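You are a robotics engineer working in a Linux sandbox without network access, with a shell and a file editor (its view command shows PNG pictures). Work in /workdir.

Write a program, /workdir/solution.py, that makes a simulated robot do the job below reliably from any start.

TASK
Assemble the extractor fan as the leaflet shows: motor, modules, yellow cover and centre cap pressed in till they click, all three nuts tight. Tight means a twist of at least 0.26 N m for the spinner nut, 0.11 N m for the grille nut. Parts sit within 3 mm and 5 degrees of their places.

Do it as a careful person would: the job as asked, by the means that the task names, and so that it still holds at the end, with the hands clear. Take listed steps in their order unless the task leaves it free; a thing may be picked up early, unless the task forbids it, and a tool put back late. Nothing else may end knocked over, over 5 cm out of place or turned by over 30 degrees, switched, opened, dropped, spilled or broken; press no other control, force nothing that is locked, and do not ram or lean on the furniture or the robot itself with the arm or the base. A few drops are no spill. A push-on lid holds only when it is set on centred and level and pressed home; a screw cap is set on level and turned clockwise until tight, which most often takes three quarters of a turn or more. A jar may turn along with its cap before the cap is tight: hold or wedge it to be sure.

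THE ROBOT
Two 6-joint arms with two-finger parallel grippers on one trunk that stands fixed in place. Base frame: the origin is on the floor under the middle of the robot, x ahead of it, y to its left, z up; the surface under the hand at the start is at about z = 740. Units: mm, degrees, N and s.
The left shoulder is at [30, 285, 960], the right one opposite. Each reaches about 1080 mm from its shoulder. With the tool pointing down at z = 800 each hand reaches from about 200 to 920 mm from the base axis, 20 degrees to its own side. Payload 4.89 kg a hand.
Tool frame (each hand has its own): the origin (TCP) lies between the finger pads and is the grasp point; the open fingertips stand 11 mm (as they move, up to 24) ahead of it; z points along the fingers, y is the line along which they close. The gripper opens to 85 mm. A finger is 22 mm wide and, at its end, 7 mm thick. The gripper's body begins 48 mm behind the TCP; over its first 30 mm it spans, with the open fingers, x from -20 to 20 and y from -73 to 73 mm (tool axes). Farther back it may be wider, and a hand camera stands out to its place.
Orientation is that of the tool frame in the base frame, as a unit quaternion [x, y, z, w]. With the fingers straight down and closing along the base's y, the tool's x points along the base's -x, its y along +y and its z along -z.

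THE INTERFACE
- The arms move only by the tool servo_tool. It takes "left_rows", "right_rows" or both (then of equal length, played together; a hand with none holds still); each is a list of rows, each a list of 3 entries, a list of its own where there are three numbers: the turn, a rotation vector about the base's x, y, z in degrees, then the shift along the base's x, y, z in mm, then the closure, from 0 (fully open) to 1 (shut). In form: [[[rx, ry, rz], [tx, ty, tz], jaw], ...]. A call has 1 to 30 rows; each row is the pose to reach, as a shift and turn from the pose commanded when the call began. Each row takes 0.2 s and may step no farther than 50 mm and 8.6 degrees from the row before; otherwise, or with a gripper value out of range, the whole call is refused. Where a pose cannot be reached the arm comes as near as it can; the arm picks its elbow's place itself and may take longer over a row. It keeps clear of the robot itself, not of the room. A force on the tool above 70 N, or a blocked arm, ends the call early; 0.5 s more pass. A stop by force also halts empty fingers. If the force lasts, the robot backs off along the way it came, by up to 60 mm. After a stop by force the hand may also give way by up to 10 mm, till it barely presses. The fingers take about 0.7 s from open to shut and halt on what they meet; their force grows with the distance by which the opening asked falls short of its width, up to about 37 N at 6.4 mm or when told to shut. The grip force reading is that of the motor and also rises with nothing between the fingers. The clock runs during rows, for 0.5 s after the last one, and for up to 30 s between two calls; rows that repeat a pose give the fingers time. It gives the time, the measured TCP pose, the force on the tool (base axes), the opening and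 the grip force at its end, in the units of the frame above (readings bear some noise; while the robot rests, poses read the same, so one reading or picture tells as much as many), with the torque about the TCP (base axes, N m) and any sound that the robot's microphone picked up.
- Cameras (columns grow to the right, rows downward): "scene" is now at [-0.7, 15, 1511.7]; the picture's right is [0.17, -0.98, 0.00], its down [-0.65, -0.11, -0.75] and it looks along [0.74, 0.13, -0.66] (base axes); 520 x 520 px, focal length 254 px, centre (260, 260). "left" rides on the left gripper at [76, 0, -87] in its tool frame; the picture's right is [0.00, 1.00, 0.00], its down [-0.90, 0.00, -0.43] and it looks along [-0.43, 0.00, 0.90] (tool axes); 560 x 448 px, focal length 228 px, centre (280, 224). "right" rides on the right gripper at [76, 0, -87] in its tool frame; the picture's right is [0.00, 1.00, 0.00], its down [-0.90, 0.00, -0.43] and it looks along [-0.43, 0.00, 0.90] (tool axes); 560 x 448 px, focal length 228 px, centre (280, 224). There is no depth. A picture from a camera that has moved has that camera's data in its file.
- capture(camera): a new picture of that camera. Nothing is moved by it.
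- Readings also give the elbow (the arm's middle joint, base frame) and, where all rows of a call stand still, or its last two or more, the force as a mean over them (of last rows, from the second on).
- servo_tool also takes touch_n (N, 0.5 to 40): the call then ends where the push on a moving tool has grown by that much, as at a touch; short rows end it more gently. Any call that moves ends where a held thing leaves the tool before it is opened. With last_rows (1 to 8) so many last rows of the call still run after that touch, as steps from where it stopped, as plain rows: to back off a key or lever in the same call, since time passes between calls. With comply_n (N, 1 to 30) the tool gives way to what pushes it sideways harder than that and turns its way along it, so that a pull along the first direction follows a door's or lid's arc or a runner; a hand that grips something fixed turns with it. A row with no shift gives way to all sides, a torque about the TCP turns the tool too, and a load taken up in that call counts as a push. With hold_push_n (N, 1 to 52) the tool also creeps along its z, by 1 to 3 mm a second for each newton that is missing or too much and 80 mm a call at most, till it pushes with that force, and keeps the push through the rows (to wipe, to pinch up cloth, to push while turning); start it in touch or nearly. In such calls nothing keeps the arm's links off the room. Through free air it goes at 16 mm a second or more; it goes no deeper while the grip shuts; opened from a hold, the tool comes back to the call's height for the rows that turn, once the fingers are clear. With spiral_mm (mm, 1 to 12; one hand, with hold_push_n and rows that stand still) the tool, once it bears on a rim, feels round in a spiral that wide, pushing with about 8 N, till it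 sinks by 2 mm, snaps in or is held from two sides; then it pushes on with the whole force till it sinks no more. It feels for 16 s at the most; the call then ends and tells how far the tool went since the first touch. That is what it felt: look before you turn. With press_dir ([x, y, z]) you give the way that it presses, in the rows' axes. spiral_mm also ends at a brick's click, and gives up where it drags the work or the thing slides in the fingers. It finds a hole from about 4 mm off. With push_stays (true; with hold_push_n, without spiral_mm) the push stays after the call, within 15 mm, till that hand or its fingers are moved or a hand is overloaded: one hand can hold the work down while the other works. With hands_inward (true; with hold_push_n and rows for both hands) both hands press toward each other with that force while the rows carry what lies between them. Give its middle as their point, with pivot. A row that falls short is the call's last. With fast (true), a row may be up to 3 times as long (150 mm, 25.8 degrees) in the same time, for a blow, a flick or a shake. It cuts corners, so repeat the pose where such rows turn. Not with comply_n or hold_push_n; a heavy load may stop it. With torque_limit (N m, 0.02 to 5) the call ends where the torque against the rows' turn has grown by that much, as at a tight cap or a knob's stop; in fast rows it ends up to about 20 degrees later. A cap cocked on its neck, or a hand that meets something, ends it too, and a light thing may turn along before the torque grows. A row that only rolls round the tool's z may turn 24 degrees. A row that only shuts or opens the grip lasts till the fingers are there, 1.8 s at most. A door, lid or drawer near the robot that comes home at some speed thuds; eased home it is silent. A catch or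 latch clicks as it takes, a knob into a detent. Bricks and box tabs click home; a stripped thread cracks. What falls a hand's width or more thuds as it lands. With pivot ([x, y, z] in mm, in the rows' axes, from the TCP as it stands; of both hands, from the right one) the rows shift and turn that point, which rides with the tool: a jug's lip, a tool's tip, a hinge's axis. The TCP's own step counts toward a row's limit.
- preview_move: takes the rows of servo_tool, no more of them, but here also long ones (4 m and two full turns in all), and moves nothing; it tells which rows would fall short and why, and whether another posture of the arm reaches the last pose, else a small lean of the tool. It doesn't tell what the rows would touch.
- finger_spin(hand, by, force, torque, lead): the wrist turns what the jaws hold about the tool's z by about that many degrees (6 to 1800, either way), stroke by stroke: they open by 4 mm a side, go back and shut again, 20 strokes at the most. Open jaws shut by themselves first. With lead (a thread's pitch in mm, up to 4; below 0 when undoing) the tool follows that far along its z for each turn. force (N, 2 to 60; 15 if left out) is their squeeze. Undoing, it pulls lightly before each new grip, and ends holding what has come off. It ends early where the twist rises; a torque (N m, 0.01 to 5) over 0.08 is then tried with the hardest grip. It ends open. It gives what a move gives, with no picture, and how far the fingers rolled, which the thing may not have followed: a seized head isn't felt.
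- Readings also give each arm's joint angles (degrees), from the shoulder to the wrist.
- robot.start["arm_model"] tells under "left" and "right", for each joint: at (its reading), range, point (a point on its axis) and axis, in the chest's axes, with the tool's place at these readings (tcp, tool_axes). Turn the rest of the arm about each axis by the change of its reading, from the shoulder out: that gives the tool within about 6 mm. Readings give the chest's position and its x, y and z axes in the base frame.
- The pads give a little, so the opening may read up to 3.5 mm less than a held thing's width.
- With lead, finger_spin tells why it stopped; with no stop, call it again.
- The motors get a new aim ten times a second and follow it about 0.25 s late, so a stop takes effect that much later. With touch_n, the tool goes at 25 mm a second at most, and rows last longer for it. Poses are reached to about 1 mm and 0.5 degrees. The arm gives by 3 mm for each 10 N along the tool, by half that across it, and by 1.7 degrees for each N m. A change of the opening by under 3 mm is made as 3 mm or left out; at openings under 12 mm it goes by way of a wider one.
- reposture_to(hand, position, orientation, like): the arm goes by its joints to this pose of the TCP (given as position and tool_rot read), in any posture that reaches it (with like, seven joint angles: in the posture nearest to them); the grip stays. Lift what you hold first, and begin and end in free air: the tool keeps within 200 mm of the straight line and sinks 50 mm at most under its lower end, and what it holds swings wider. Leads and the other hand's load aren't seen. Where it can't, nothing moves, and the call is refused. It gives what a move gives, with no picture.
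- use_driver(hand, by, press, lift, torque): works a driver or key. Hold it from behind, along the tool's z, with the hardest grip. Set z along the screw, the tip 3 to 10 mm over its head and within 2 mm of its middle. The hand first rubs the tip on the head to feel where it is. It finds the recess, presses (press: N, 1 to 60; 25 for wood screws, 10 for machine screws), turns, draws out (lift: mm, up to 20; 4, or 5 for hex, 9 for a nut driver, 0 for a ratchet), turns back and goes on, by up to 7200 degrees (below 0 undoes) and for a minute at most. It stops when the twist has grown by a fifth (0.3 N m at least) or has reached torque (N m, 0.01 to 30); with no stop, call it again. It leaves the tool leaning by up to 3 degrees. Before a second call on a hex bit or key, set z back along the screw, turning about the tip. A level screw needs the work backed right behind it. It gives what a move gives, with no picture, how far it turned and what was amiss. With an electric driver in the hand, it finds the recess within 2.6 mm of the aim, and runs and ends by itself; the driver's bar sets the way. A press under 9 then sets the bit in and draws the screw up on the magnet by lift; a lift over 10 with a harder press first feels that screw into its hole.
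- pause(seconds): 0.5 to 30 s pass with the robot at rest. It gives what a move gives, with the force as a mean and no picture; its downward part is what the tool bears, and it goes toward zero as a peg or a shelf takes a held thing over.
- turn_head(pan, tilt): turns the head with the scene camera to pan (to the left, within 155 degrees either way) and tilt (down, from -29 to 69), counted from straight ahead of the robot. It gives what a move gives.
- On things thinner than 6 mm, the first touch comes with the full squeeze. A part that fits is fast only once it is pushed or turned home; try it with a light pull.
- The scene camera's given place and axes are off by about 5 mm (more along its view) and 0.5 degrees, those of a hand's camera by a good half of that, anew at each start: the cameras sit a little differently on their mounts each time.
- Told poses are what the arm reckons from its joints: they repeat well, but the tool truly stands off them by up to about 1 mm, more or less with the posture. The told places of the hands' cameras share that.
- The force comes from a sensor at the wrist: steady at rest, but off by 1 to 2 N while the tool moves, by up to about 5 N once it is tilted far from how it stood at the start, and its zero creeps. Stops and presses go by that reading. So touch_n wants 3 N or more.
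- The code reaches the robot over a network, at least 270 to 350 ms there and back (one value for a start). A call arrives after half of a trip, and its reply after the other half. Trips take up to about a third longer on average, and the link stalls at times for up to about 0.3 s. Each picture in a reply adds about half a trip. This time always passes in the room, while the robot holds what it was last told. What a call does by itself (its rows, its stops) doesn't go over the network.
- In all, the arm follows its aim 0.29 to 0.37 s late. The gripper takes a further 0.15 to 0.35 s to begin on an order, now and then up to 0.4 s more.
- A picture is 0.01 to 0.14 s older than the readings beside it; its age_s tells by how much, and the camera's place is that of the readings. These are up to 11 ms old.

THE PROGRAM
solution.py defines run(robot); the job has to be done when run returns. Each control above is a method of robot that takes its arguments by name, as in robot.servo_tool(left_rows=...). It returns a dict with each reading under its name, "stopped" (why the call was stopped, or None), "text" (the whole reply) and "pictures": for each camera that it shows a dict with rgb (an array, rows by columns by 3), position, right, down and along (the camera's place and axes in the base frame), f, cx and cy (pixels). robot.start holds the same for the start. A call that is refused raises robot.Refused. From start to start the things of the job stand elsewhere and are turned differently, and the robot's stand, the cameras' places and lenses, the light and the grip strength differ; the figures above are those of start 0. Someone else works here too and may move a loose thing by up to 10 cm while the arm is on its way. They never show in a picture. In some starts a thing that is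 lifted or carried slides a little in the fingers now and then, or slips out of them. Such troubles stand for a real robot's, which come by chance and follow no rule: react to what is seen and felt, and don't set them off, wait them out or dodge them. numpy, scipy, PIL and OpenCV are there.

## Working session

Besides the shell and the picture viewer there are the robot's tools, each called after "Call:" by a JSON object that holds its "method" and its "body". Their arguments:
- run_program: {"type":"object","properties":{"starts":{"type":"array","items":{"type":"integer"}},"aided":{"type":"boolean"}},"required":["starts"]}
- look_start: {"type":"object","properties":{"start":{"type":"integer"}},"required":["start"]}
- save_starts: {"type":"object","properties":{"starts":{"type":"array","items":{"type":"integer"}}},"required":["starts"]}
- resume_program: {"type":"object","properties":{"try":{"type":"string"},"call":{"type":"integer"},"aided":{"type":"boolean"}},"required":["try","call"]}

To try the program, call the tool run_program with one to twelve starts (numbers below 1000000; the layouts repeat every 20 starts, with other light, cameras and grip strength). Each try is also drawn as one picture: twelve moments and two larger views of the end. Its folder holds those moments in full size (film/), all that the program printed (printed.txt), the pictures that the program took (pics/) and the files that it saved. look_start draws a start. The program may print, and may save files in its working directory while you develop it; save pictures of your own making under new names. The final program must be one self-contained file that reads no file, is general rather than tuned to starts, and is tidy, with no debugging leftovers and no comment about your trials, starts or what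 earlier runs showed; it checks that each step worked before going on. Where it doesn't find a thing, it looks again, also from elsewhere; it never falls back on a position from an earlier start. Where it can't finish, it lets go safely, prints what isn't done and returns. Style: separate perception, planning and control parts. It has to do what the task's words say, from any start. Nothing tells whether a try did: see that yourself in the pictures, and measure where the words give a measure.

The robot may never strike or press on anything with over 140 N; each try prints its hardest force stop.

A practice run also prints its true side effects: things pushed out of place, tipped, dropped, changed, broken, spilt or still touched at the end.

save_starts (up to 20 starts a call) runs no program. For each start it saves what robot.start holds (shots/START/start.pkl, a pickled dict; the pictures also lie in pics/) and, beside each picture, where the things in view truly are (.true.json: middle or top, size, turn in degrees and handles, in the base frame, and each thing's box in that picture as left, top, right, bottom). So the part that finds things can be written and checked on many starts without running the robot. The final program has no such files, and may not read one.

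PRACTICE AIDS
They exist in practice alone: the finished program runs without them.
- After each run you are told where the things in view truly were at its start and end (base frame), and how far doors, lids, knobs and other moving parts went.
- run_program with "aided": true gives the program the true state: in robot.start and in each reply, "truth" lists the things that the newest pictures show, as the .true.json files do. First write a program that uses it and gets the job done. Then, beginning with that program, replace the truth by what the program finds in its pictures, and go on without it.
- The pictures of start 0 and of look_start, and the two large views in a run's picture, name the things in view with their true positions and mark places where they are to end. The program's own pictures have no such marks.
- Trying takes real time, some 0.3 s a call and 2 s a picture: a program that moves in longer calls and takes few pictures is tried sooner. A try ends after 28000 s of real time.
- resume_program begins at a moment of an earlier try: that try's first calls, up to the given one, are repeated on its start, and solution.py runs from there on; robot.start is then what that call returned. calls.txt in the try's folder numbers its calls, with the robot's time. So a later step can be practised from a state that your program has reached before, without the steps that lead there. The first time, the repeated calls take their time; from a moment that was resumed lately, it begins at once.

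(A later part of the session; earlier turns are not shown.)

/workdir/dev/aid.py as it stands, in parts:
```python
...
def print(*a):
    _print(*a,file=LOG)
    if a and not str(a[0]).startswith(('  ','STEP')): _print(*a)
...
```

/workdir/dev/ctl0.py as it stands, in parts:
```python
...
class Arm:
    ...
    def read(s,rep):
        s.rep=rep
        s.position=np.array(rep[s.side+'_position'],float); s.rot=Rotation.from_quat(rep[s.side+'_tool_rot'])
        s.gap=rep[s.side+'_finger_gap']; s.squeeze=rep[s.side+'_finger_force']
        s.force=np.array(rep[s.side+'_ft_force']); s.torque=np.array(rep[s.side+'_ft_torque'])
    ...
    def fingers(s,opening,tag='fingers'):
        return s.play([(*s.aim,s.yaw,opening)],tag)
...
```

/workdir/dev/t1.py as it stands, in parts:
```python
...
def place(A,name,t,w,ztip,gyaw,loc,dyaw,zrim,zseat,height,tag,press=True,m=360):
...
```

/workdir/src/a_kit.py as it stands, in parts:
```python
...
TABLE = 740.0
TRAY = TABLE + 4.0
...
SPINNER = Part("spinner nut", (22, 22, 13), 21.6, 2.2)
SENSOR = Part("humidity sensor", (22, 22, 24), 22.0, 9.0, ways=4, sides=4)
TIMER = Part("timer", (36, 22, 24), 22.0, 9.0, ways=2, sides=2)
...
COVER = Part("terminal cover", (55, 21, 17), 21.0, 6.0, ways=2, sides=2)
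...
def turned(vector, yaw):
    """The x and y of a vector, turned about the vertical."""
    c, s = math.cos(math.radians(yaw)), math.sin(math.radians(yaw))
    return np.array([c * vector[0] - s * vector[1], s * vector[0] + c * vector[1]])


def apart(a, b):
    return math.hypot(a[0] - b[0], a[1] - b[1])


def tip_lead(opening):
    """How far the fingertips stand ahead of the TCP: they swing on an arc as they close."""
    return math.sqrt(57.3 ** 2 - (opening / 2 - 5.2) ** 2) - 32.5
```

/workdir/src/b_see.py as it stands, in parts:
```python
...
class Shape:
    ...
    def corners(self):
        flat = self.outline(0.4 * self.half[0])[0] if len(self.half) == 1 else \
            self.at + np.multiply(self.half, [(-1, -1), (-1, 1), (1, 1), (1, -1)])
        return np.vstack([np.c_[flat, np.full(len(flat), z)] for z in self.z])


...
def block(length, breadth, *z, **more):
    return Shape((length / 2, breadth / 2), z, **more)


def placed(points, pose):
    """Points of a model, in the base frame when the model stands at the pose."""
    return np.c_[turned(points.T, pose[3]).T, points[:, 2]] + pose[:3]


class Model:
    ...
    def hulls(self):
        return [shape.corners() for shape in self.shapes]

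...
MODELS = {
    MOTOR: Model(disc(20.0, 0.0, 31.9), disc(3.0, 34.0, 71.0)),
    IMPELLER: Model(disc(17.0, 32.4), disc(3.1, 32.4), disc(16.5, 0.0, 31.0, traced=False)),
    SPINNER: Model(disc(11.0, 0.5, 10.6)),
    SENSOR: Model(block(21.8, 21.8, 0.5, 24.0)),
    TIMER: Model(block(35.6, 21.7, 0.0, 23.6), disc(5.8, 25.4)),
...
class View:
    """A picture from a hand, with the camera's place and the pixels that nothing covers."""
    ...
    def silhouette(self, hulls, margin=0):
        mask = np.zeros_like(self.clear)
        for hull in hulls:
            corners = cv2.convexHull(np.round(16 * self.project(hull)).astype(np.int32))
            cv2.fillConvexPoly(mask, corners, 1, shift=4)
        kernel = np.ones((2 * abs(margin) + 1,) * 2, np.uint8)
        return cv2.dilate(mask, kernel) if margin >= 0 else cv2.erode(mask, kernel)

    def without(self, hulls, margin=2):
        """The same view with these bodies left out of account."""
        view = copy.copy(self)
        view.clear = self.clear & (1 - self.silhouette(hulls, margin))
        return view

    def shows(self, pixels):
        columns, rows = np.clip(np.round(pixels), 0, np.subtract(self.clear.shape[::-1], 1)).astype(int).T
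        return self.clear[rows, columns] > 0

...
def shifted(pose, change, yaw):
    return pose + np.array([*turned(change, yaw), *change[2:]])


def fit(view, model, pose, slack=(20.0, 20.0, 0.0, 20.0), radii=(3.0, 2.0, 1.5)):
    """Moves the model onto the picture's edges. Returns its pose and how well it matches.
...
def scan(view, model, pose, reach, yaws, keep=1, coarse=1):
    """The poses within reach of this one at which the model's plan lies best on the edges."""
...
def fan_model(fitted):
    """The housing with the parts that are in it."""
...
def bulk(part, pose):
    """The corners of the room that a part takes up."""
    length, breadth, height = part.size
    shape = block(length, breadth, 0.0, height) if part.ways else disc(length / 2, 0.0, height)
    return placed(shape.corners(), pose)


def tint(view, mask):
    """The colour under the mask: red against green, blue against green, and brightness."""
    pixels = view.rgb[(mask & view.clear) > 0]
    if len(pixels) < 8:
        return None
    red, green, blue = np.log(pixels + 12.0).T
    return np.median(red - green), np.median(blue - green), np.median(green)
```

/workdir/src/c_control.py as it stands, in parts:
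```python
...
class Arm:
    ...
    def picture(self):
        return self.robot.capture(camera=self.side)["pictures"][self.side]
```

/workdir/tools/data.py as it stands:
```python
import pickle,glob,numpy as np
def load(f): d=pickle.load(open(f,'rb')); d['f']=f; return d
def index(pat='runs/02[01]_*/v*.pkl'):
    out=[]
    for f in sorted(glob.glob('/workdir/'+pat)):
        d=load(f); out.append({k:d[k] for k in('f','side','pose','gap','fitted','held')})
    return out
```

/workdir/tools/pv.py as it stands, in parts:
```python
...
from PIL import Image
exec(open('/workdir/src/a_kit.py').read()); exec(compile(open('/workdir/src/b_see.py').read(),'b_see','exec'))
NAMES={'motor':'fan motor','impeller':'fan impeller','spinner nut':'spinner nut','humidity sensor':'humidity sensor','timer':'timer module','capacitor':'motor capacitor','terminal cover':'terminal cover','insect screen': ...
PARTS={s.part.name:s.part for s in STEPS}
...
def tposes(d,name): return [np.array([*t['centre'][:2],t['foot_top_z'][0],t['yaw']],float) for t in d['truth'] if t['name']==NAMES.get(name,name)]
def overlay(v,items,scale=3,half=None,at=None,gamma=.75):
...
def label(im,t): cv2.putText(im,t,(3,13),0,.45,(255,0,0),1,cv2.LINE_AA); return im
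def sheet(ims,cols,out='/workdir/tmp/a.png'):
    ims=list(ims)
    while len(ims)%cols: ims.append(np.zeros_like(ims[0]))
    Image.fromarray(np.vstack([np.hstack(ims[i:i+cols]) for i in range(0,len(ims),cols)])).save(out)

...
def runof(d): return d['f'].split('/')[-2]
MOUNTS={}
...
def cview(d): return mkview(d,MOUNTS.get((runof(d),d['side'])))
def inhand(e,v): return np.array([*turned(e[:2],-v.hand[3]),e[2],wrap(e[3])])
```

View /workdir/tmp/a.png

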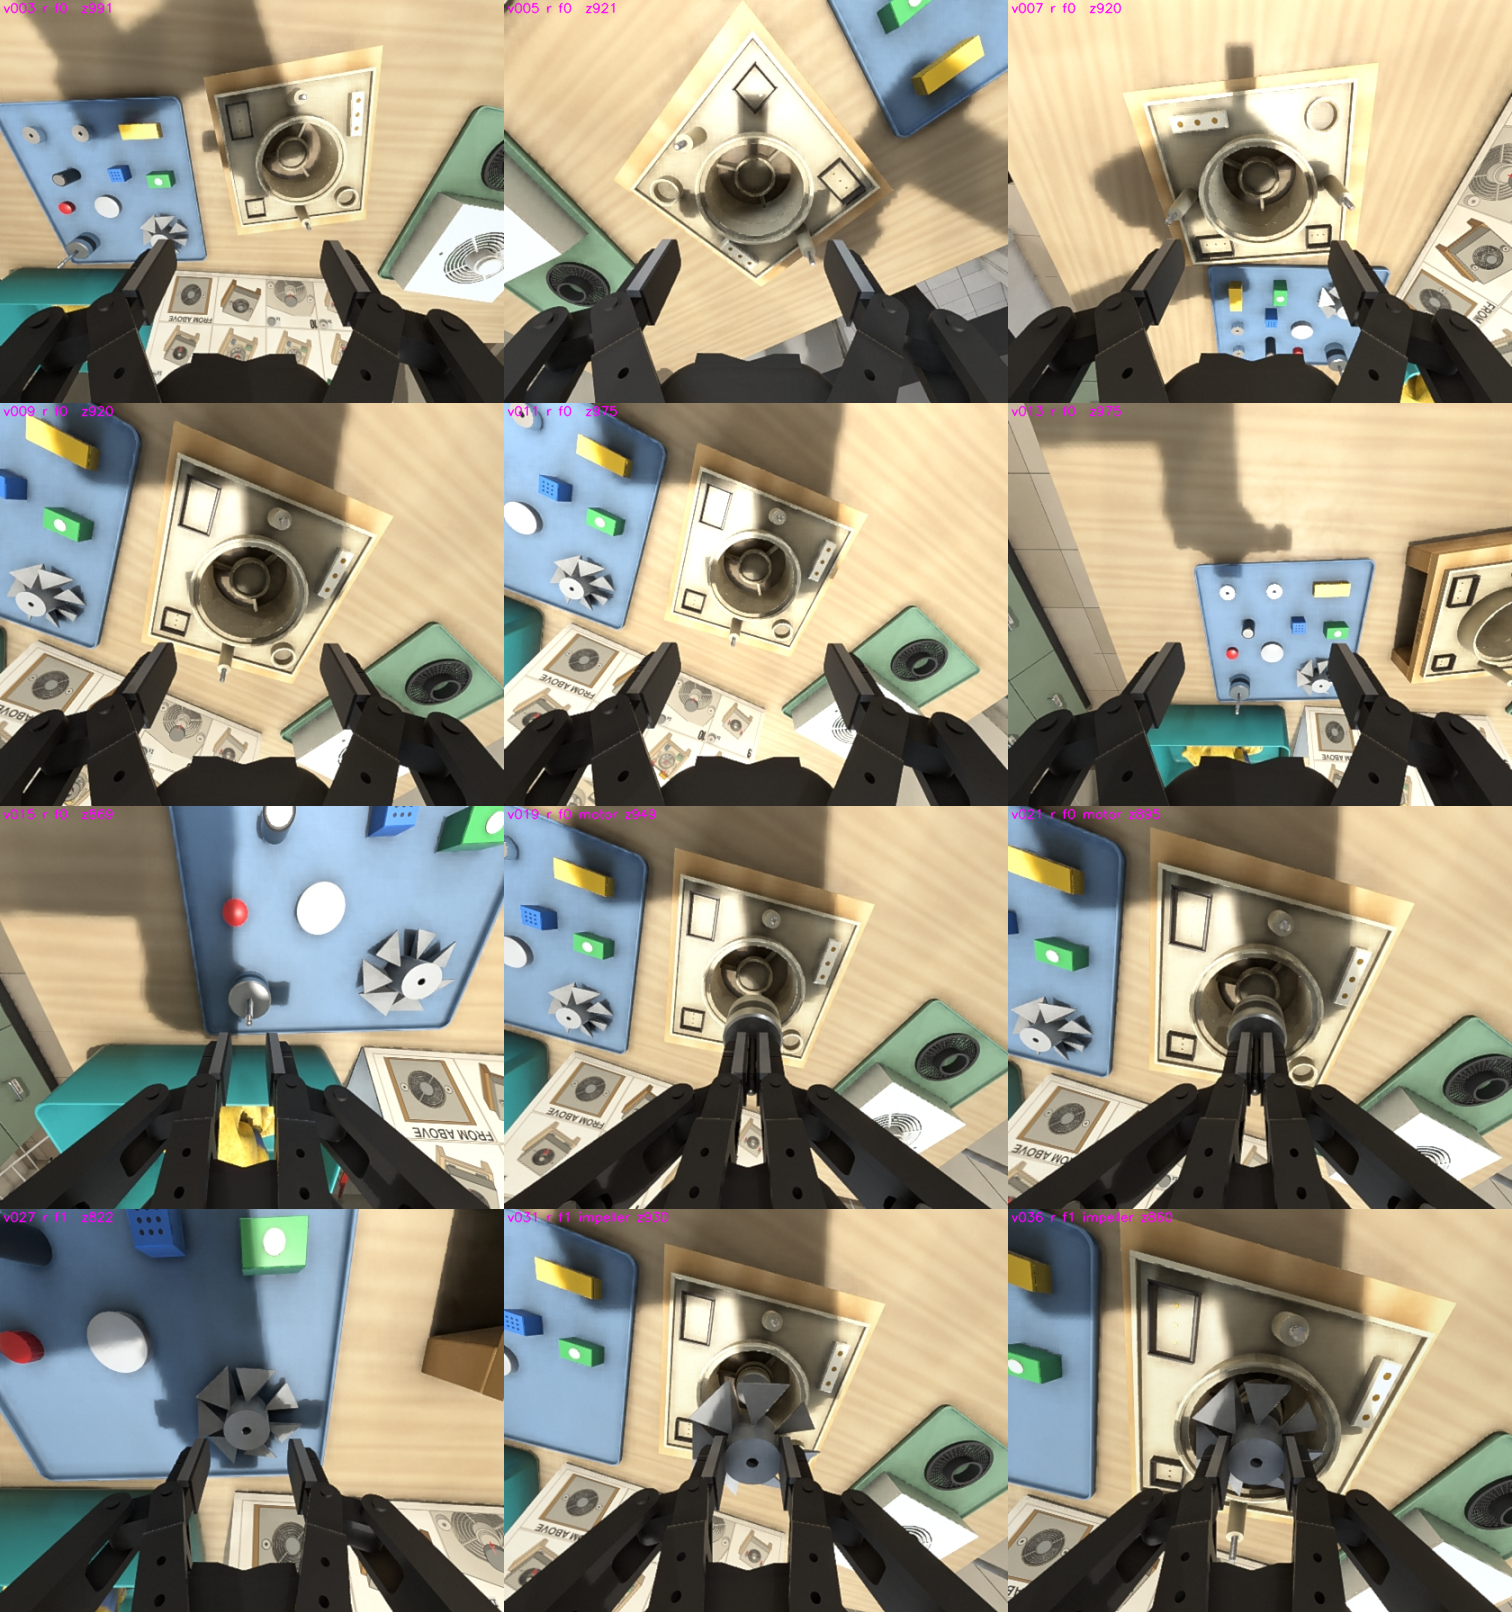

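```bash
cd /workdir && python3 - <<'EOF'
s=open('src/b_see.py').read()
i=s.index('def tint(view, mask):')
s=s[:i]+'''# Colours, as ranges of log(red / green) and of log(blue / green).
RED = (0.45, 3.0), (-0.5, 0.5)
BLUE = (-3.0, -0.25), (0.28, 3.0)
GREEN = (-3.0, -0.3), (-3.0, -0.2)
YELLOW = (-0.1, 0.45), (-3.0, -0.4)
GREY = (-0.13, 0.13), (-0.14, 0.13)
COLOURS = {SPINNER: RED, SENSOR: BLUE, TIMER: GREEN, COVER: YELLOW}
FLOORS = {TRAY: ((-0.38, -0.09), (-0.3, 0.3)), TABLE: ((0.02, 0.3), (-0.4, -0.11))}


def share(view, mask, colour):
    """The share of the pixels under the mask that have this colour."""
    pixels = np.log(view.rgb[(mask & view.clear) > 0] + 12.0)
    tints = pixels[:, [0, 2]] - pixels[:, [1]]
    low, high = np.transpose(colour)
    return np.all((low < tints) & (tints < high), axis=1).sum() / max(len(tints), 20)


def floor_round(view, body):
    """The height of the tray or table that shows all round the body, and how much of it shows."""
    ring = view.silhouette([body], 9) - view.silhouette([body], 3)
    shares = {z: share(view, ring, colour) for z, colour in FLOORS.items()}
    return max(shares, key=shares.get), sum(shares.values())


@dataclass(eq=False)
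class Sighting:
    part: Part
    pose: np.ndarray
    score: float


class Eyes:
    """Finds the housing and the parts in the pictures of the hands' cameras."""

    def __init__(self):
        self.mounts = {}

    def view(self, side, picture, hand, rotation, opening):
        if side not in self.mounts:
            axes = Rotation.from_matrix(np.transpose([picture[k] for k in ("right", "down", "along")]))
            self.mounts[side] = (rotation.inv().apply(np.subtract(picture["position"], hand[:3])),
                                 rotation.inv() * axes)
        return View(side, picture, hand, rotation, opening, self.mounts[side])
'''
open('src/b_see.py','w').write(s)
EOF
cat > tmp/t9.py <<'EOF'
from pv import *
R=sum([pickle.load(open(f'tmp/rows{k}.pkl','rb')) for k in(0,1)],[])
R=[r for r in R if r['shown']>.5 and r['score']>.38]
out=[]
for f,g in itertools.groupby(R,key=lambda r:r['f']):
    d=load(f); v=cview(d); h=tposes(d,'fan housing')[0]; v=v.without([placed(block(224,204,0,75).corners(),h),placed(block(190,190,60,124).corners(),h)])
    for r in g:
        part=PARTS[r['part']]; M=MODELS[part]; q=r['pose']
        hull=[placed(c,q) for c in M.hulls()]
        r['own']=share(v,v.silhouette(hull,-1),COLOURS.get(part,GREY)); r['fl'],r['flo']=floor_round(v,bulk(part,q)); r['dx']=q[0]-h[0]
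        out.append(r)
pickle.dump(out,open('tmp/rowsb.pkl','wb'))
q=lambda a:np.percentile(a,[0,10,50,100]).round(2).tolist()
for n in PARTS:
    for sv in(True,False):
        T=[r for r in out if r['part']==n and r['survey']==sv and r['e']<4]; F=sorted([r for r in out if r['part']==n and r['survey']==sv and r['e']>8 and r['own']>.15 and r['flo']>.45],key=lambda r:-r['score'])
        if T: print(n,'S' if sv else 'C',len(T),'own',q([r['own'] for r in T]),'floor',q([r['flo'] for r in T]),set(r['fl'] for r in T),'\n    false',[(*np.round([r['score'],r['own'],r['flo']],2).tolist(),int(r['fl']),int(r['dx']),r['other'][1][-8:] if r['other'][0]<25 else '') for r in F[:4]])
EOF
./py tmp/t9.py
```

```text
motor S 10 own [0.62, 0.64, 0.69, 0.76] floor [0.66, 0.66, 0.76, 0.97] {744.0} 
    false [(0.48, 0.95, 1.0, 744, 51, 'ntre cap'), (0.48, 0.76, 0.48, 740, 406, ''), (0.45, 0.98, 1.0, 744, 18, 'ntre cap'), (0.44, 1.0, 0.99, 744, 91, 'ntre cap')]
motor C 16 own [0.83, 0.84, 0.85, 0.88] floor [0.92, 0.95, 0.98, 1.0] {744.0, 740.0} 
    false []
impeller S 19 own [0.99, 0.99, 1.0, 1.0] floor [0.92, 0.94, 0.96, 1.0] {744.0} 
    false [(0.84, 0.66, 1.0, 740, 277, ''), (0.7, 0.64, 0.84, 740, 314, ''), (0.69, 0.85, 0.51, 740, 297, ''), (0.63, 0.71, 0.78, 740, 291, '')]
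impeller C 17 own [0.96, 0.99, 1.0, 1.0] floor [0.95, 0.96, 0.96, 1.0] {744.0, 740.0} 
    false [(0.49, 0.69, 0.77, 744, 168, ''), (0.47, 0.7, 0.71, 744, 124, ''), (0.45, 0.73, 0.71, 744, 180, ''), (0.42, 0.68, 0.73, 744, 125, '')]
spinner nut S 15 own [0.82, 0.84, 0.96, 1.0] floor [0.96, 1.0, 1.0, 1.0] {744.0} 
    false []
spinner nut C 16 own [0.98, 0.99, 1.0, 1.0] floor [0.99, 1.0, 1.0, 1.0] {744.0, 740.0} 
    false []
humidity sensor S 25 own [0.0, 0.1, 0.98, 1.0] floor [0.98, 0.99, 1.0, 1.0] {744.0} 
    false [(0.44, 0.64, 0.68, 744, -24, 'y sensor'), (0.41, 0.47, 0.71, 744, 36, 'y sensor')]
humidity sensor C 17 own [0.71, 0.97, 1.0, 1.0] floor [1.0, 1.0, 1.0, 1.0] {744.0, 740.0} 
    false [(0.41, 0.73, 0.85, 744, 52, 'y sensor')]
timer S 28 own [0.19, 0.61, 0.73, 0.86] floor [0.92, 0.99, 1.0, 1.0] {744.0} 
    false [(0.42, 0.58, 0.94, 744, 15, 'r module'), (0.41, 0.46, 0.92, 744, -10, 'r module'), (0.41, 0.5, 0.96, 744, -28, 'r module'), (0.41, 0.46, 0.94, 744, 56, 'r module')]
timer C 18 own [0.65, 0.67, 0.81, 0.83] floor [0.99, 1.0, 1.0, 1.0] {744.0, 740.0} 
    false [(0.44, 0.65, 0.79, 744, 17, 'r module'), (0.41, 0.58, 0.87, 744, 41, 'r module'), (0.39, 0.55, 0.87, 744, 33, 'r module'), (0.39, 0.57, 0.87, 744, 20, 'r module')]
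capacitor S 17 own [0.45, 0.51, 0.77, 1.0] floor [0.96, 0.99, 1.0, 1.0] {744.0} 
    false [(0.62, 1.0, 0.5, 740, 318, ' leaflet'), (0.53, 0.51, 1.0, 744, 41, 'ille nut'), (0.52, 0.89, 0.8, 740, 294, ''), (0.52, 0.97, 0.96, 740, 310, '')]
capacitor C 16 own [0.59, 0.6, 0.65, 0.79] floor [1.0, 1.0, 1.0, 1.0] {744.0, 740.0} 
    false [(0.48, 0.92, 1.0, 744, -29, 'ille nut'), (0.48, 0.92, 1.0, 744, -89, 'ille nut'), (0.48, 0.93, 1.0, 744, -64, 'ille nut'), (0.45, 0.88, 1.0, 744, -78, 'ille nut')]
terminal cover S 27 own [0.0, 0.19, 0.91, 1.0] floor [0.61, 0.96, 1.0, 1.0] {744.0} 
    false [(0.71, 0.85, 0.98, 744, -78, 'al cover'), (0.63, 0.8, 0.98, 744, -79, 'al cover'), (0.63, 0.83, 0.9, 744, -32, 'al cover'), (0.63, 0.75, 0.89, 744, -53, 'al cover')]
terminal cover C 17 own [0.57, 0.93, 0.97, 0.98] floor [0.76, 0.94, 0.99, 1.0] {744.0} 
    false [(0.88, 0.93, 0.9, 744, 8, 'al cover'), (0.6, 0.8, 0.89, 744, -27, 'al cover'), (0.59, 0.79, 0.9, 744, 28, 'al cover'), (0.59, 0.81, 0.87, 744, -78, 'al cover')]
insect screen C 15 own [0.75, 0.79, 0.87, 0.92] floor [0.78, 0.85, 1.0, 1.0] {744.0} 
    false [(0.41, 0.71, 0.97, 744, -21, 't screen'), (0.4, 0.68, 0.98, 744, -37, 't screen'), (0.4, 0.62, 0.99, 744, -29, 't screen'), (0.39, 0.73, 0.47, 744, -9, 't screen')]
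grille C 15 own [0.9, 0.95, 0.97, 0.98] floor [0.99, 0.99, 1.0, 1.0] {744.0, 740.0} 
    false []
grille nut S 43 own [0.83, 0.89, 0.99, 1.0] floor [0.31, 0.99, 1.0, 1.0] {744.0} 
    false [(0.71, 0.87, 0.83, 740, 319, ''), (0.69, 0.85, 0.92, 740, 336, ''), (0.67, 1.0, 1.0, 744, 44, 'apacitor'), (0.64, 0.86, 0.92, 740, 286, '')]
grille nut C 46 own [0.78, 0.8, 0.88, 0.94] floor [1.0, 1.0, 1.0, 1.0] {744.0, 740.0} 
    false []
centre cap S 29 own [0.92, 0.94, 1.0, 1.0] floor [0.99, 1.0, 1.0, 1.0] {744.0} 
    false [(0.71, 0.97, 0.9, 744, 189, 'an motor'), (0.71, 0.91, 0.96, 744, 183, 'an motor'), (0.69, 0.89, 0.58, 740, 414, ''), (0.67, 0.93, 0.9, 744, 183, 'an motor')]
centre cap C 14 own [0.99, 1.0, 1.0, 1.0] floor [0.99, 1.0, 1.0, 1.0] {744.0, 740.0} 
    false []
```

```bash
cd /workdir && cat > tmp/t10.py <<'EOF'
from pv import *
R=pickle.load(open('tmp/rowsb.pkl','rb'))
ims=[]
for r in R:
    if r['e']<4 and (r['own']<.46 or r['flo']<.62):
        d=load(r['f']); v=cview(d); ims.append(label(overlay(v,[],3,half=35,at=r['pose'],gamma=1),f"{r['f'][18:-4]} {r['part'][-6:]} {r['own']:.2f}"))
print(len(ims)); sheet(ims,6)
EOF
./py tmp/t10.py
```

```text
19
```

View /workdir/tmp/a.png

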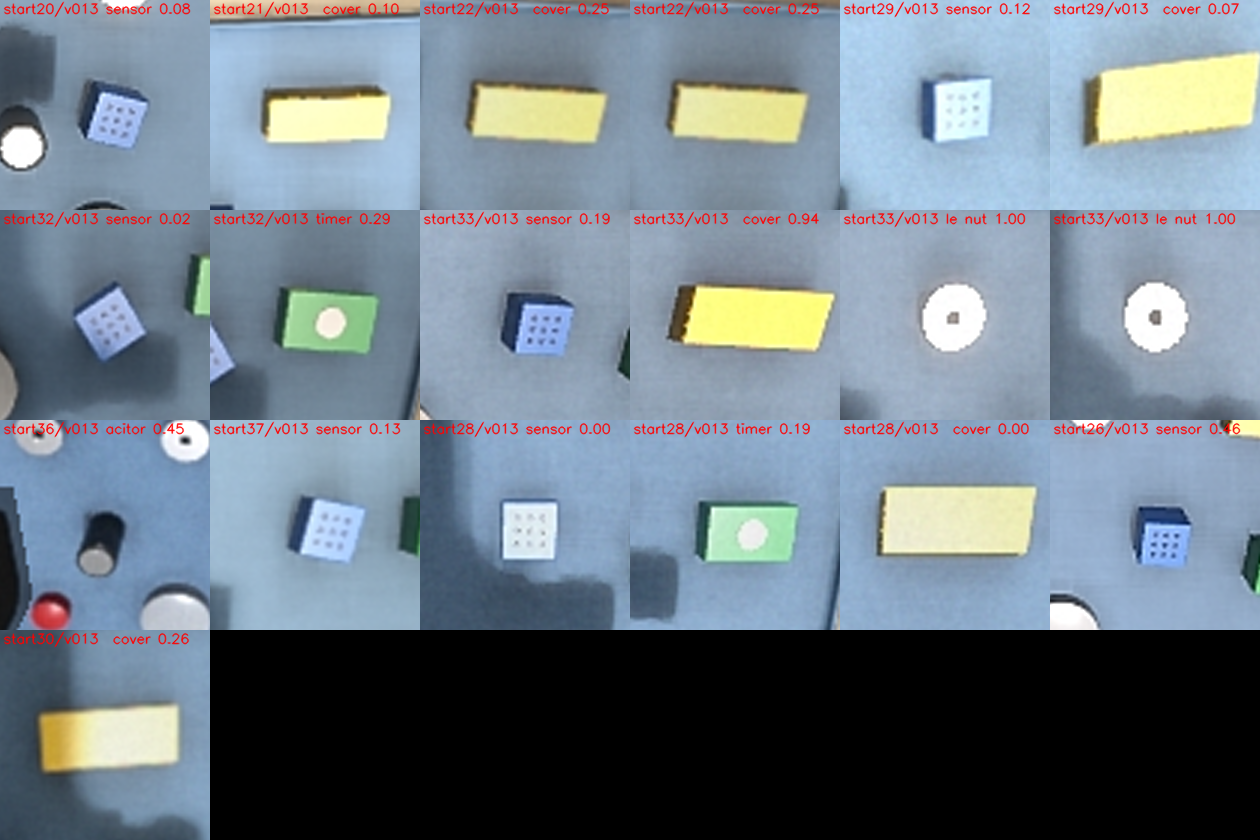

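```bash
cd /workdir && python3 - <<'EOF'
s=open('src/b_see.py').read()
i=s.index('# Colours, as ranges')
s=s[:i]+'''# Colours, as ranges of log(red / green) and of log(blue / green). Glare pales them all.
VIVID = {SPINNER: ((0.45, 3.0), (-0.5, 0.5)), SENSOR: ((-3.0, -0.28), (0.3, 3.0)),
         TIMER: ((-3.0, -0.28), (-3.0, -0.22)), COVER: ((-0.1, 0.45), (-3.0, -0.4))}
FLOORS = {TRAY: ((-0.4, -0.02), (-0.3, 0.3)), TABLE: ((0.02, 0.3), (-0.4, -0.11))}
LEAST_SCORE = 0.42


def share(view, mask, colour):
    """The share of the pixels under the mask that have this colour."""
    pixels = np.log(view.rgb[(mask & view.clear) > 0] + 12.0)
    tints = pixels[:, [0, 2]] - pixels[:, [1]]
    low, high = np.transpose(colour)
    return np.all((low < tints) & (tints < high), axis=1).sum() / max(len(tints), 20)


def floor_round(view, body):
    """The height of the tray or table that shows round the body, or None if neither does."""
    ring = view.silhouette([body], 9) - view.silhouette([body], 3)
    shares = {z: share(view, ring, colour) for z, colour in FLOORS.items()}
    return max(shares, key=shares.get) if sum(shares.values()) > 0.5 else None


def colour_merit(view, part, pose):
    """From -1, where the spot has another part's colour, to 1, where it has this part's."""
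    mask = view.silhouette([placed(hull, pose) for hull in MODELS[part].hulls()], -1)
    shares = {other: share(view, mask, colour) for other, colour in VIVID.items()}
    own = shares.pop(part, 0.0)
    return float(np.clip(4.0 * (own - max(shares.values())), -1.0, 1.0))


@dataclass(eq=False)
class Sighting:
    part: Part
    pose: np.ndarray
    score: float


def sightings_of(view, part, middle, reach, keep):
    """Where within reach of the middle the part seems to stand, the likeliest place first."""
    model, large = MODELS[part], MODELS[part].radius > 40.0
    yaws = np.arange(0.0, 360.0 / part.ways, 3.0 if large else 7.5) if part.ways else [0.0]
    sightings = []
    for pose in scan(view, model, np.array([*middle[:2], TRAY, 0.0]), reach, yaws, keep, 1 + large):
        floor = floor_round(view, bulk(part, pose))
        if floor is None:
            continue
        top = pose[:3] + (0.0, 0.0, model.shapes[0].z[-1])
        pose[:3] += (top - view.eye) * (floor - pose[2]) / (top - view.eye)[2]
        pose, found = fit(view, model, pose)
        if found is None or found.shown < 0.55:
            continue
        colour = colour_merit(view, part, pose)
        score = found.score + (0.1 * (colour - 1.0) if part in VIVID else 0.0)
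        if colour > -0.4 and score > LEAST_SCORE:
            sightings.append(Sighting(part, pose, score))
    return sorted(sightings, key=lambda sighting: -sighting.score)


def beside_fan(view, housing):
    """The view without the housing and all that may be fitted to it."""
    bodies = block(224.0, 204.0, 0.0, 75.0), block(190.0, 190.0, 60.0, 134.0)
    return view.without(placed(body.corners(), housing) for body in bodies)


class Eyes:
    """Finds the housing and the parts in the pictures of the hands' cameras."""

    def __init__(self):
        self.mounts = {}

    def view(self, side, picture, hand, rotation, opening):
        if side not in self.mounts:
            axes = np.transpose([picture["right"], picture["down"], picture["along"]])
            self.mounts[side] = (rotation.inv().apply(picture["position"] - hand[:3]),
                                 rotation.inv() * Rotation.from_matrix(axes))
        return View(side, picture, hand, rotation, opening, self.mounts[side])

    def calibrate(self, views, housing, fitted):
        """Learns how the camera sits. Returns the housing's pose, or None if the views disagree."""
        side = views[0].side
        mount, pose, score = calibrate(views, fan_model(fitted), housing, self.mounts[side])
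        if score < 0.48:
            return None
        self.mounts[side] = mount
        return pose

    def housing(self, view, fitted, guess=None, sure=True):
        """The housing's pose, or None. Unless the camera is known for sure, its height may be off."""
        model = fan_model(fitted)
        slack = (20.0, 20.0, 0.0 if sure else 4.0, 20.0)
        if guess is None:
            middle = np.array([*view.hand[:2], TABLE, 0.0])
            searches = [(middle, 250.0, np.arange(-180.0, 180.0, 3.0), 3)]
        else:
            searches = [(guess, 8.0, guess[3] + np.arange(-6.0, 6.1, 2.0), 1),
                        (guess, 120.0, guess[3] + np.arange(-39.0, 40.0, 3.0), 3)]
        for middle, reach, yaws, coarse in searches:
            pose = scan(view, model, middle, reach, yaws, coarse=coarse)[0]
            starts = [scan(view, model, pose + (0.0, 0.0, 0.0, turn), 8.0,
                           pose[3] + turn + np.arange(-3.0, 3.1))[0]
                      for turn in ((0.0, 90.0, 180.0, 270.0) if guess is None else (0.0,))]
            pose, found = max((fit(view, model, start, slack) for start in starts),
                              key=lambda result: result[1].score if result[1] else 0.0)
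            if found and found.score > 0.45 and found.shown > 0.3:
                return np.array([*pose[:2], TABLE, pose[3]])
        return None

    def survey(self, view, parts, housing):
        """All that may be one of the parts. The table behind the housing is the leaflet's place."""
        view = beside_fan(view, housing)
        middle = view.hand[:2] + turned((-20.0, 0.0), view.hand[3])
        return [sighting for part in parts for sighting in sightings_of(view, part, middle, 230.0, 5)
                if sighting.pose[2] == TRAY or sighting.pose[0] < housing[0] + 200.0]

    def part(self, view, part, near, rivals, housing):
        """The part as a close look shows it, where no other part fits the picture better."""
        view = beside_fan(view, housing)
        found = sightings_of(view, part, near, 12.0, 1) or sightings_of(view, part, near, 120.0, 4)
        for sighting in found:
            others = [other for rival in rivals if rival is not part
                      for other in sightings_of(view, rival, sighting.pose, 8.0, 1)]
            if all(other.score < sighting.score + 0.05 for other in others):
                return sighting
        return None

    def hold(self, view, part, hold):
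        """The hold as the picture shows it, where the part may have slid along the fingers."""
        model, hand = MODELS[part], view.hand
        pose = shifted(hand, hold, hand[3])
        slack = (0.0, 0.0, 5.0, 3.0 * bool(part.ways))
        fits = [fit(view, model, pose + (0.0, 0.0, up, 0.0), slack, (2.0, 1.5))
                for up in np.arange(-12.0, 12.1, 1.5)]
        pose, found = max(fits, key=lambda result: result[1].score if result[1] else 0.0)
        return np.array([*hold[:2], *(pose - hand)[2:]]), found and found.score
'''
open('src/b_see.py','w').write(s)
EOF
cat > tmp/t11.py <<'EOF'
from pv import *
# hold evaluation
I=[i for i in index() if i['held']]; E=Eyes(); rows=[]
for i in I[int(sys.argv[1])::2]:
    d=load(i['f'])
    if (runof(d),d['side']) not in MOUNTS: continue
    v=cview(d); part=PARTS[d['held']]
    T=sorted(tposes(d,part.name),key=lambda t:apart(t,v.hand))
    if not T: print('none',d['f']); continue
    t=T[0]; hold=inhand(t-v.hand,v); h0=hold.copy(); h0[2]=-part.grip-tip_lead(part.width); h0[1]=0
    if not part.ways: h0[3]=hold[3]=0
    t0=time.time(); h,s=E.hold(v,part,h0); dt=time.time()-t0
    p2,m2=fit(v,MODELS[part],shifted(v.hand,h,v.hand[3]),(3,3,3,3),(2,1.5))
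    rows.append((part.name,d['f'],h-hold,s,hold[2]-h0[2],inhand(p2-v.hand,v)-hold,m2.score if m2 else 0,m2.shown if m2 else 0,dt))
pickle.dump(rows,open(f'tmp/hold{sys.argv[1]}.pkl','wb'))
EOF
cat > tmp/t12.py <<'EOF'
from pv import *
R=sum([pickle.load(open(f'tmp/hold{k}.pkl','rb')) for k in(0,1)],[])
for n in PARTS:
    r=[x for x in R if x[0]==n]
    e=np.array([x[2] for x in r]); e2=np.array([x[5] for x in r]); s=np.array([x[3] or 0 for x in r])
    print(n,len(r),'dz',np.percentile(e[:,2],[0,10,50,90,100]),'yaw',np.abs(e[:,3]).max().round(1),'score',np.percentile(s,[0,10,50]),'shown',np.median([x[7] for x in r]).round(2),'free',np.median(e2,0)[:3],e2.std(0)[:3],'dt',round(np.mean([x[8] for x in r]),1))
    for x in r:
        if abs(x[2][2]-np.median(e[:,2]))>1.0: print('     ',x[1][14:],x[2],round(x[3],2),round(x[4],1))
EOF
(./py tmp/t11.py 0 & ./py tmp/t11.py 1; wait) && ./py tmp/t12.py
```

```text
motor 32 dz [-1.16 -0.27  1.72  2.79  3.14] yaw 0.0 score [0.56 0.65 0.69] shown 0.61 free [0.17 0.09 1.  ] [0.56 0.41 0.88] dt 0.4
      020_start28/v021.pkl [ 0.  -0.   3.1  0. ] 0.74 -0.5
      020_start31/v040.pkl [ 0.   -0.72  3.14  0.  ] 0.68 -0.4
      021_start21/v019.pkl [ 0.   -0.39  0.5   0.  ] 0.73 -0.3
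      021_start22/v019.pkl [ 0.   -0.2   2.81  0.  ] 0.68 -0.4
      021_start26/v021.pkl [0.   0.08 0.67 0.  ] 0.78 0.3
      021_start29/v021.pkl [ 0.   -0.6   0.45  0.  ] 0.79 0.7
      021_start30/v019.pkl [ 0.    0.6  -0.39  0.  ] 0.62 0.1
      021_start34/v021.pkl [0.   0.38 0.59 0.  ] 0.66 -0.7
      021_start36/v019.pkl [ 0.   -0.2  -1.16  0.  ] 0.67 0.4
      020_start20/v021.pkl [0.   0.03 0.22 0.  ] 0.81 0.1
      021_start21/v021.pkl [ 0.   -0.26 -0.32  0.  ] 0.68 -0.6
      021_start22/v021.pkl [ 0.   -0.25  2.88  0.  ] 0.73 -0.6
      021_start29/v019.pkl [ 0.   -0.16  0.7   0.  ] 0.67 0.4
      021_start36/v021.pkl [ 0.   -0.1   0.21  0.  ] 0.68 -0.0
      021_start37/v021.pkl [ 0.    0.13 -0.49  0.  ] 0.72 0.2
impeller 35 dz [-0.74 -0.41  0.18  0.81  1.2 ] yaw 0.0 score [0.45 0.57 0.73] shown 0.67 free [ 0.07 -1.45  0.28] [0.42 0.61 0.41] dt 0.4
      020_start31/v071.pkl [ 0.   -1.65  1.2   0.  ] 0.62 -0.4
spinner nut 15 dz [-1.09 -0.7   0.52  1.13  1.39] yaw 0.0 score [0.64 0.71 0.74] shown 0.55 free [0.16 0.3  0.14] [0.54 0.6  0.73] dt 0.4
      021_start26/v041.pkl [ 0.   -0.14 -1.09  0.  ] 0.78 -0.2
      021_start30/v056.pkl [ 0.    0.91 -1.07  0.  ] 0.73 0.1
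humidity sensor 36 dz [-1.26 -0.35  1.34  2.32  2.84] yaw 1.4 score [0.57 0.62 0.68] shown 0.46 free [ 0.99  0.08 -1.06] [1.11 0.52 2.34] dt 0.4
      020_start31/v129.pkl [ 0.   -0.35 -1.08  0.08] 0.57 0.3
      021_start21/v082.pkl [ 0.   -0.8  -1.26  0.27] 0.73 -0.6
      021_start24/v079.pkl [ 0.    0.56  2.43 -0.29] 0.83 -0.4
      021_start37/v072.pkl [0.   0.16 2.84 1.04] 0.66 -0.3
      020_start31/v131.pkl [ 0.    0.44 -1.05  0.87] 0.6 0.4
      021_start21/v080.pkl [ 0.   -0.44 -0.75  0.04] 0.71 -0.6
      021_start22/v083.pkl [0.   0.43 2.47 0.65] 0.76 -0.6
      021_start24/v081.pkl [ 0.    0.46  2.84 -0.36] 0.71 -0.8
      021_start30/v087.pkl [ 0.   -0.56  0.05  1.43] 0.64 -0.2
      021_start37/v074.pkl [0.   0.2  0.32 0.56] 0.7 -0.4
timer 30 dz [-0.37 -0.03  0.74  1.61  2.65] yaw 1.6 score [0.58 0.66 0.71] shown 0.59 free [ 0.79 -0.   -0.42] [0.83 0.45 0.98] dt 0.4
      020_start31/v163.pkl [ 0.   -0.3   2.65  0.12] 0.58 -2.7
      021_start34/v098.pkl [ 0.   -0.54 -0.29  0.6 ] 0.68 0.1
      021_start24/v096.pkl [ 0.    0.33 -0.37  0.45] 0.69 -0.6
      021_start26/v092.pkl [ 0.   -0.09  1.89  0.52] 0.68 -0.9
capacitor 44 dz [-0.97 -0.64 -0.    0.86  1.76] yaw 0.0 score [0.6  0.7  0.76] shown 0.59 free [ 0.54  0.14 -0.6 ] [0.59 0.38 0.52] dt 0.4
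      021_start34/v113.pkl [ 0.   -0.29  1.76  0.  ] 0.73 -0.7
      021_start34/v111.pkl [ 0.   -0.6   1.56  0.  ] 0.6 -0.5
      021_start34/v117.pkl [ 0.   -0.19  1.58  0.  ] 0.65 -0.2
terminal cover 30 dz [-1.57 -1.02 -0.21  1.02  3.51] yaw 1.1 score [0.63 0.65 0.75] shown 0.53 free [-0.15 -0.07 -0.16] [0.52 0.42 0.83] dt 0.4
      020_start20/v128.pkl [ 0.   -0.72  2.01  0.34] 0.68 -0.3
      021_start32/v118.pkl [ 0.   -0.54 -1.57 -0.14] 0.77 0.7
      021_start37/v119.pkl [ 0.   -0.03  0.94 -0.02] 0.69 1.2
      020_start20/v130.pkl [ 0.   -0.13  3.51  1.11] 0.63 -0.6
      020_start31/v213.pkl [ 0.   -0.58 -1.29 -0.11] 0.82 -4.1
      021_start29/v147.pkl [0.   0.05 1.08 0.15] 0.65 0.2
      021_start30/v136.pkl [ 0.   -0.34  1.01 -0.06] 0.79 -1.6
insect screen 15 dz [-1.58 -0.76  0.08  0.93  1.32] yaw 0.0 score [0.45 0.45 0.51] shown 0.77 free [-0.82 -0.22  1.24] [0.37 0.36 0.67] dt 0.5
      021_start22/v161.pkl [ 0.   -0.07  1.32  0.  ] 0.55 -0.7
      021_start29/v163.pkl [ 0.   -0.22 -1.58  0.  ] 0.45 0.8
grille 15 dz [-0.74 -0.59  0.45  1.34  1.47] yaw 1.0 score [0.41 0.45 0.58] shown 0.71 free [ 0.27 -0.11 -0.26] [0.45 0.43 0.75] dt 0.5
      021_start22/v172.pkl [ 0.    0.07 -0.74 -0.29] 0.61 0.8
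      021_start30/v169.pkl [ 0.    0.36 -0.68  0.59] 0.63 0.5
      021_start33/v176.pkl [ 0.   -0.46  1.47 -0.21] 0.59 -1.2
grille nut 28 dz [-1.48 -0.85  0.12  1.11  1.8 ] yaw 0.0 score [0.58 0.64 0.72] shown 0.6 free [-0.29  0.09  0.21] [0.66 0.46 0.56] dt 0.4
      020_start31/v289.pkl [ 0.   -1.5  -0.96  0.  ] 0.66 0.0
      021_start22/v211.pkl [0.   0.81 1.28 0.  ] 0.58 -0.3
      021_start22/v182.pkl [ 0.   -0.09  1.36  0.  ] 0.72 -0.2
      021_start24/v192.pkl [ 0.    0.27 -1.39  0.  ] 0.75 0.4
      021_start32/v192.pkl [ 0.   -0.07 -1.48  0.  ] 0.7 0.0
      021_start37/v194.pkl [0.   0.01 1.8  0.  ] 0.59 1.9
centre cap 13 dz [-1.4  -0.76 -0.03  0.89  1.03] yaw 0.0 score [0.44 0.52 0.62] shown 0.7 free [-0.03  0.16  0.03] [0.64 0.49 0.4 ] dt 0.4
      020_start28/v241.pkl [ 0.   -0.13  1.03  0.  ] 0.68 -0.1
      021_start30/v235.pkl [ 0.    0.46 -1.4   0.  ] 0.44 0.2
```

```bash
cd /workdir && cat > tmp/t13.py <<'EOF'
from pv import *
E=Eyes(); ims=[]
for f in '020_start28/v021 021_start22/v019 021_start36/v019 021_start21/v021 021_start24/v081 021_start37/v072 021_start21/v082 020_start31/v129 020_start20/v130 020_start31/v163 021_start34/v113 021_start37/v194'.split():
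    d=load('/workdir/runs/'+f+'.pkl'); v=cview(d); part=PARTS[d['held']]
    t=sorted(tposes(d,part.name),key=lambda t:apart(t,v.hand))[0]; hold=inhand(t-v.hand,v); h0=hold.copy(); h0[2]=-part.grip-tip_lead(part.width); h0[1]=0
    h,s=E.hold(v,part,h0); p=shifted(v.hand,h,v.hand[3])
    ims.append(label(overlay(v,[(MODELS[part],p)],3,half=60,at=p+(0,0,part.grip,0)),f"{f[4:]} x{hold[0]:.1f} dz{h[2]-hold[2]:.1f}"))
sheet(ims,4)
EOF
./py tmp/t13.py
```

```text
(no output)
```

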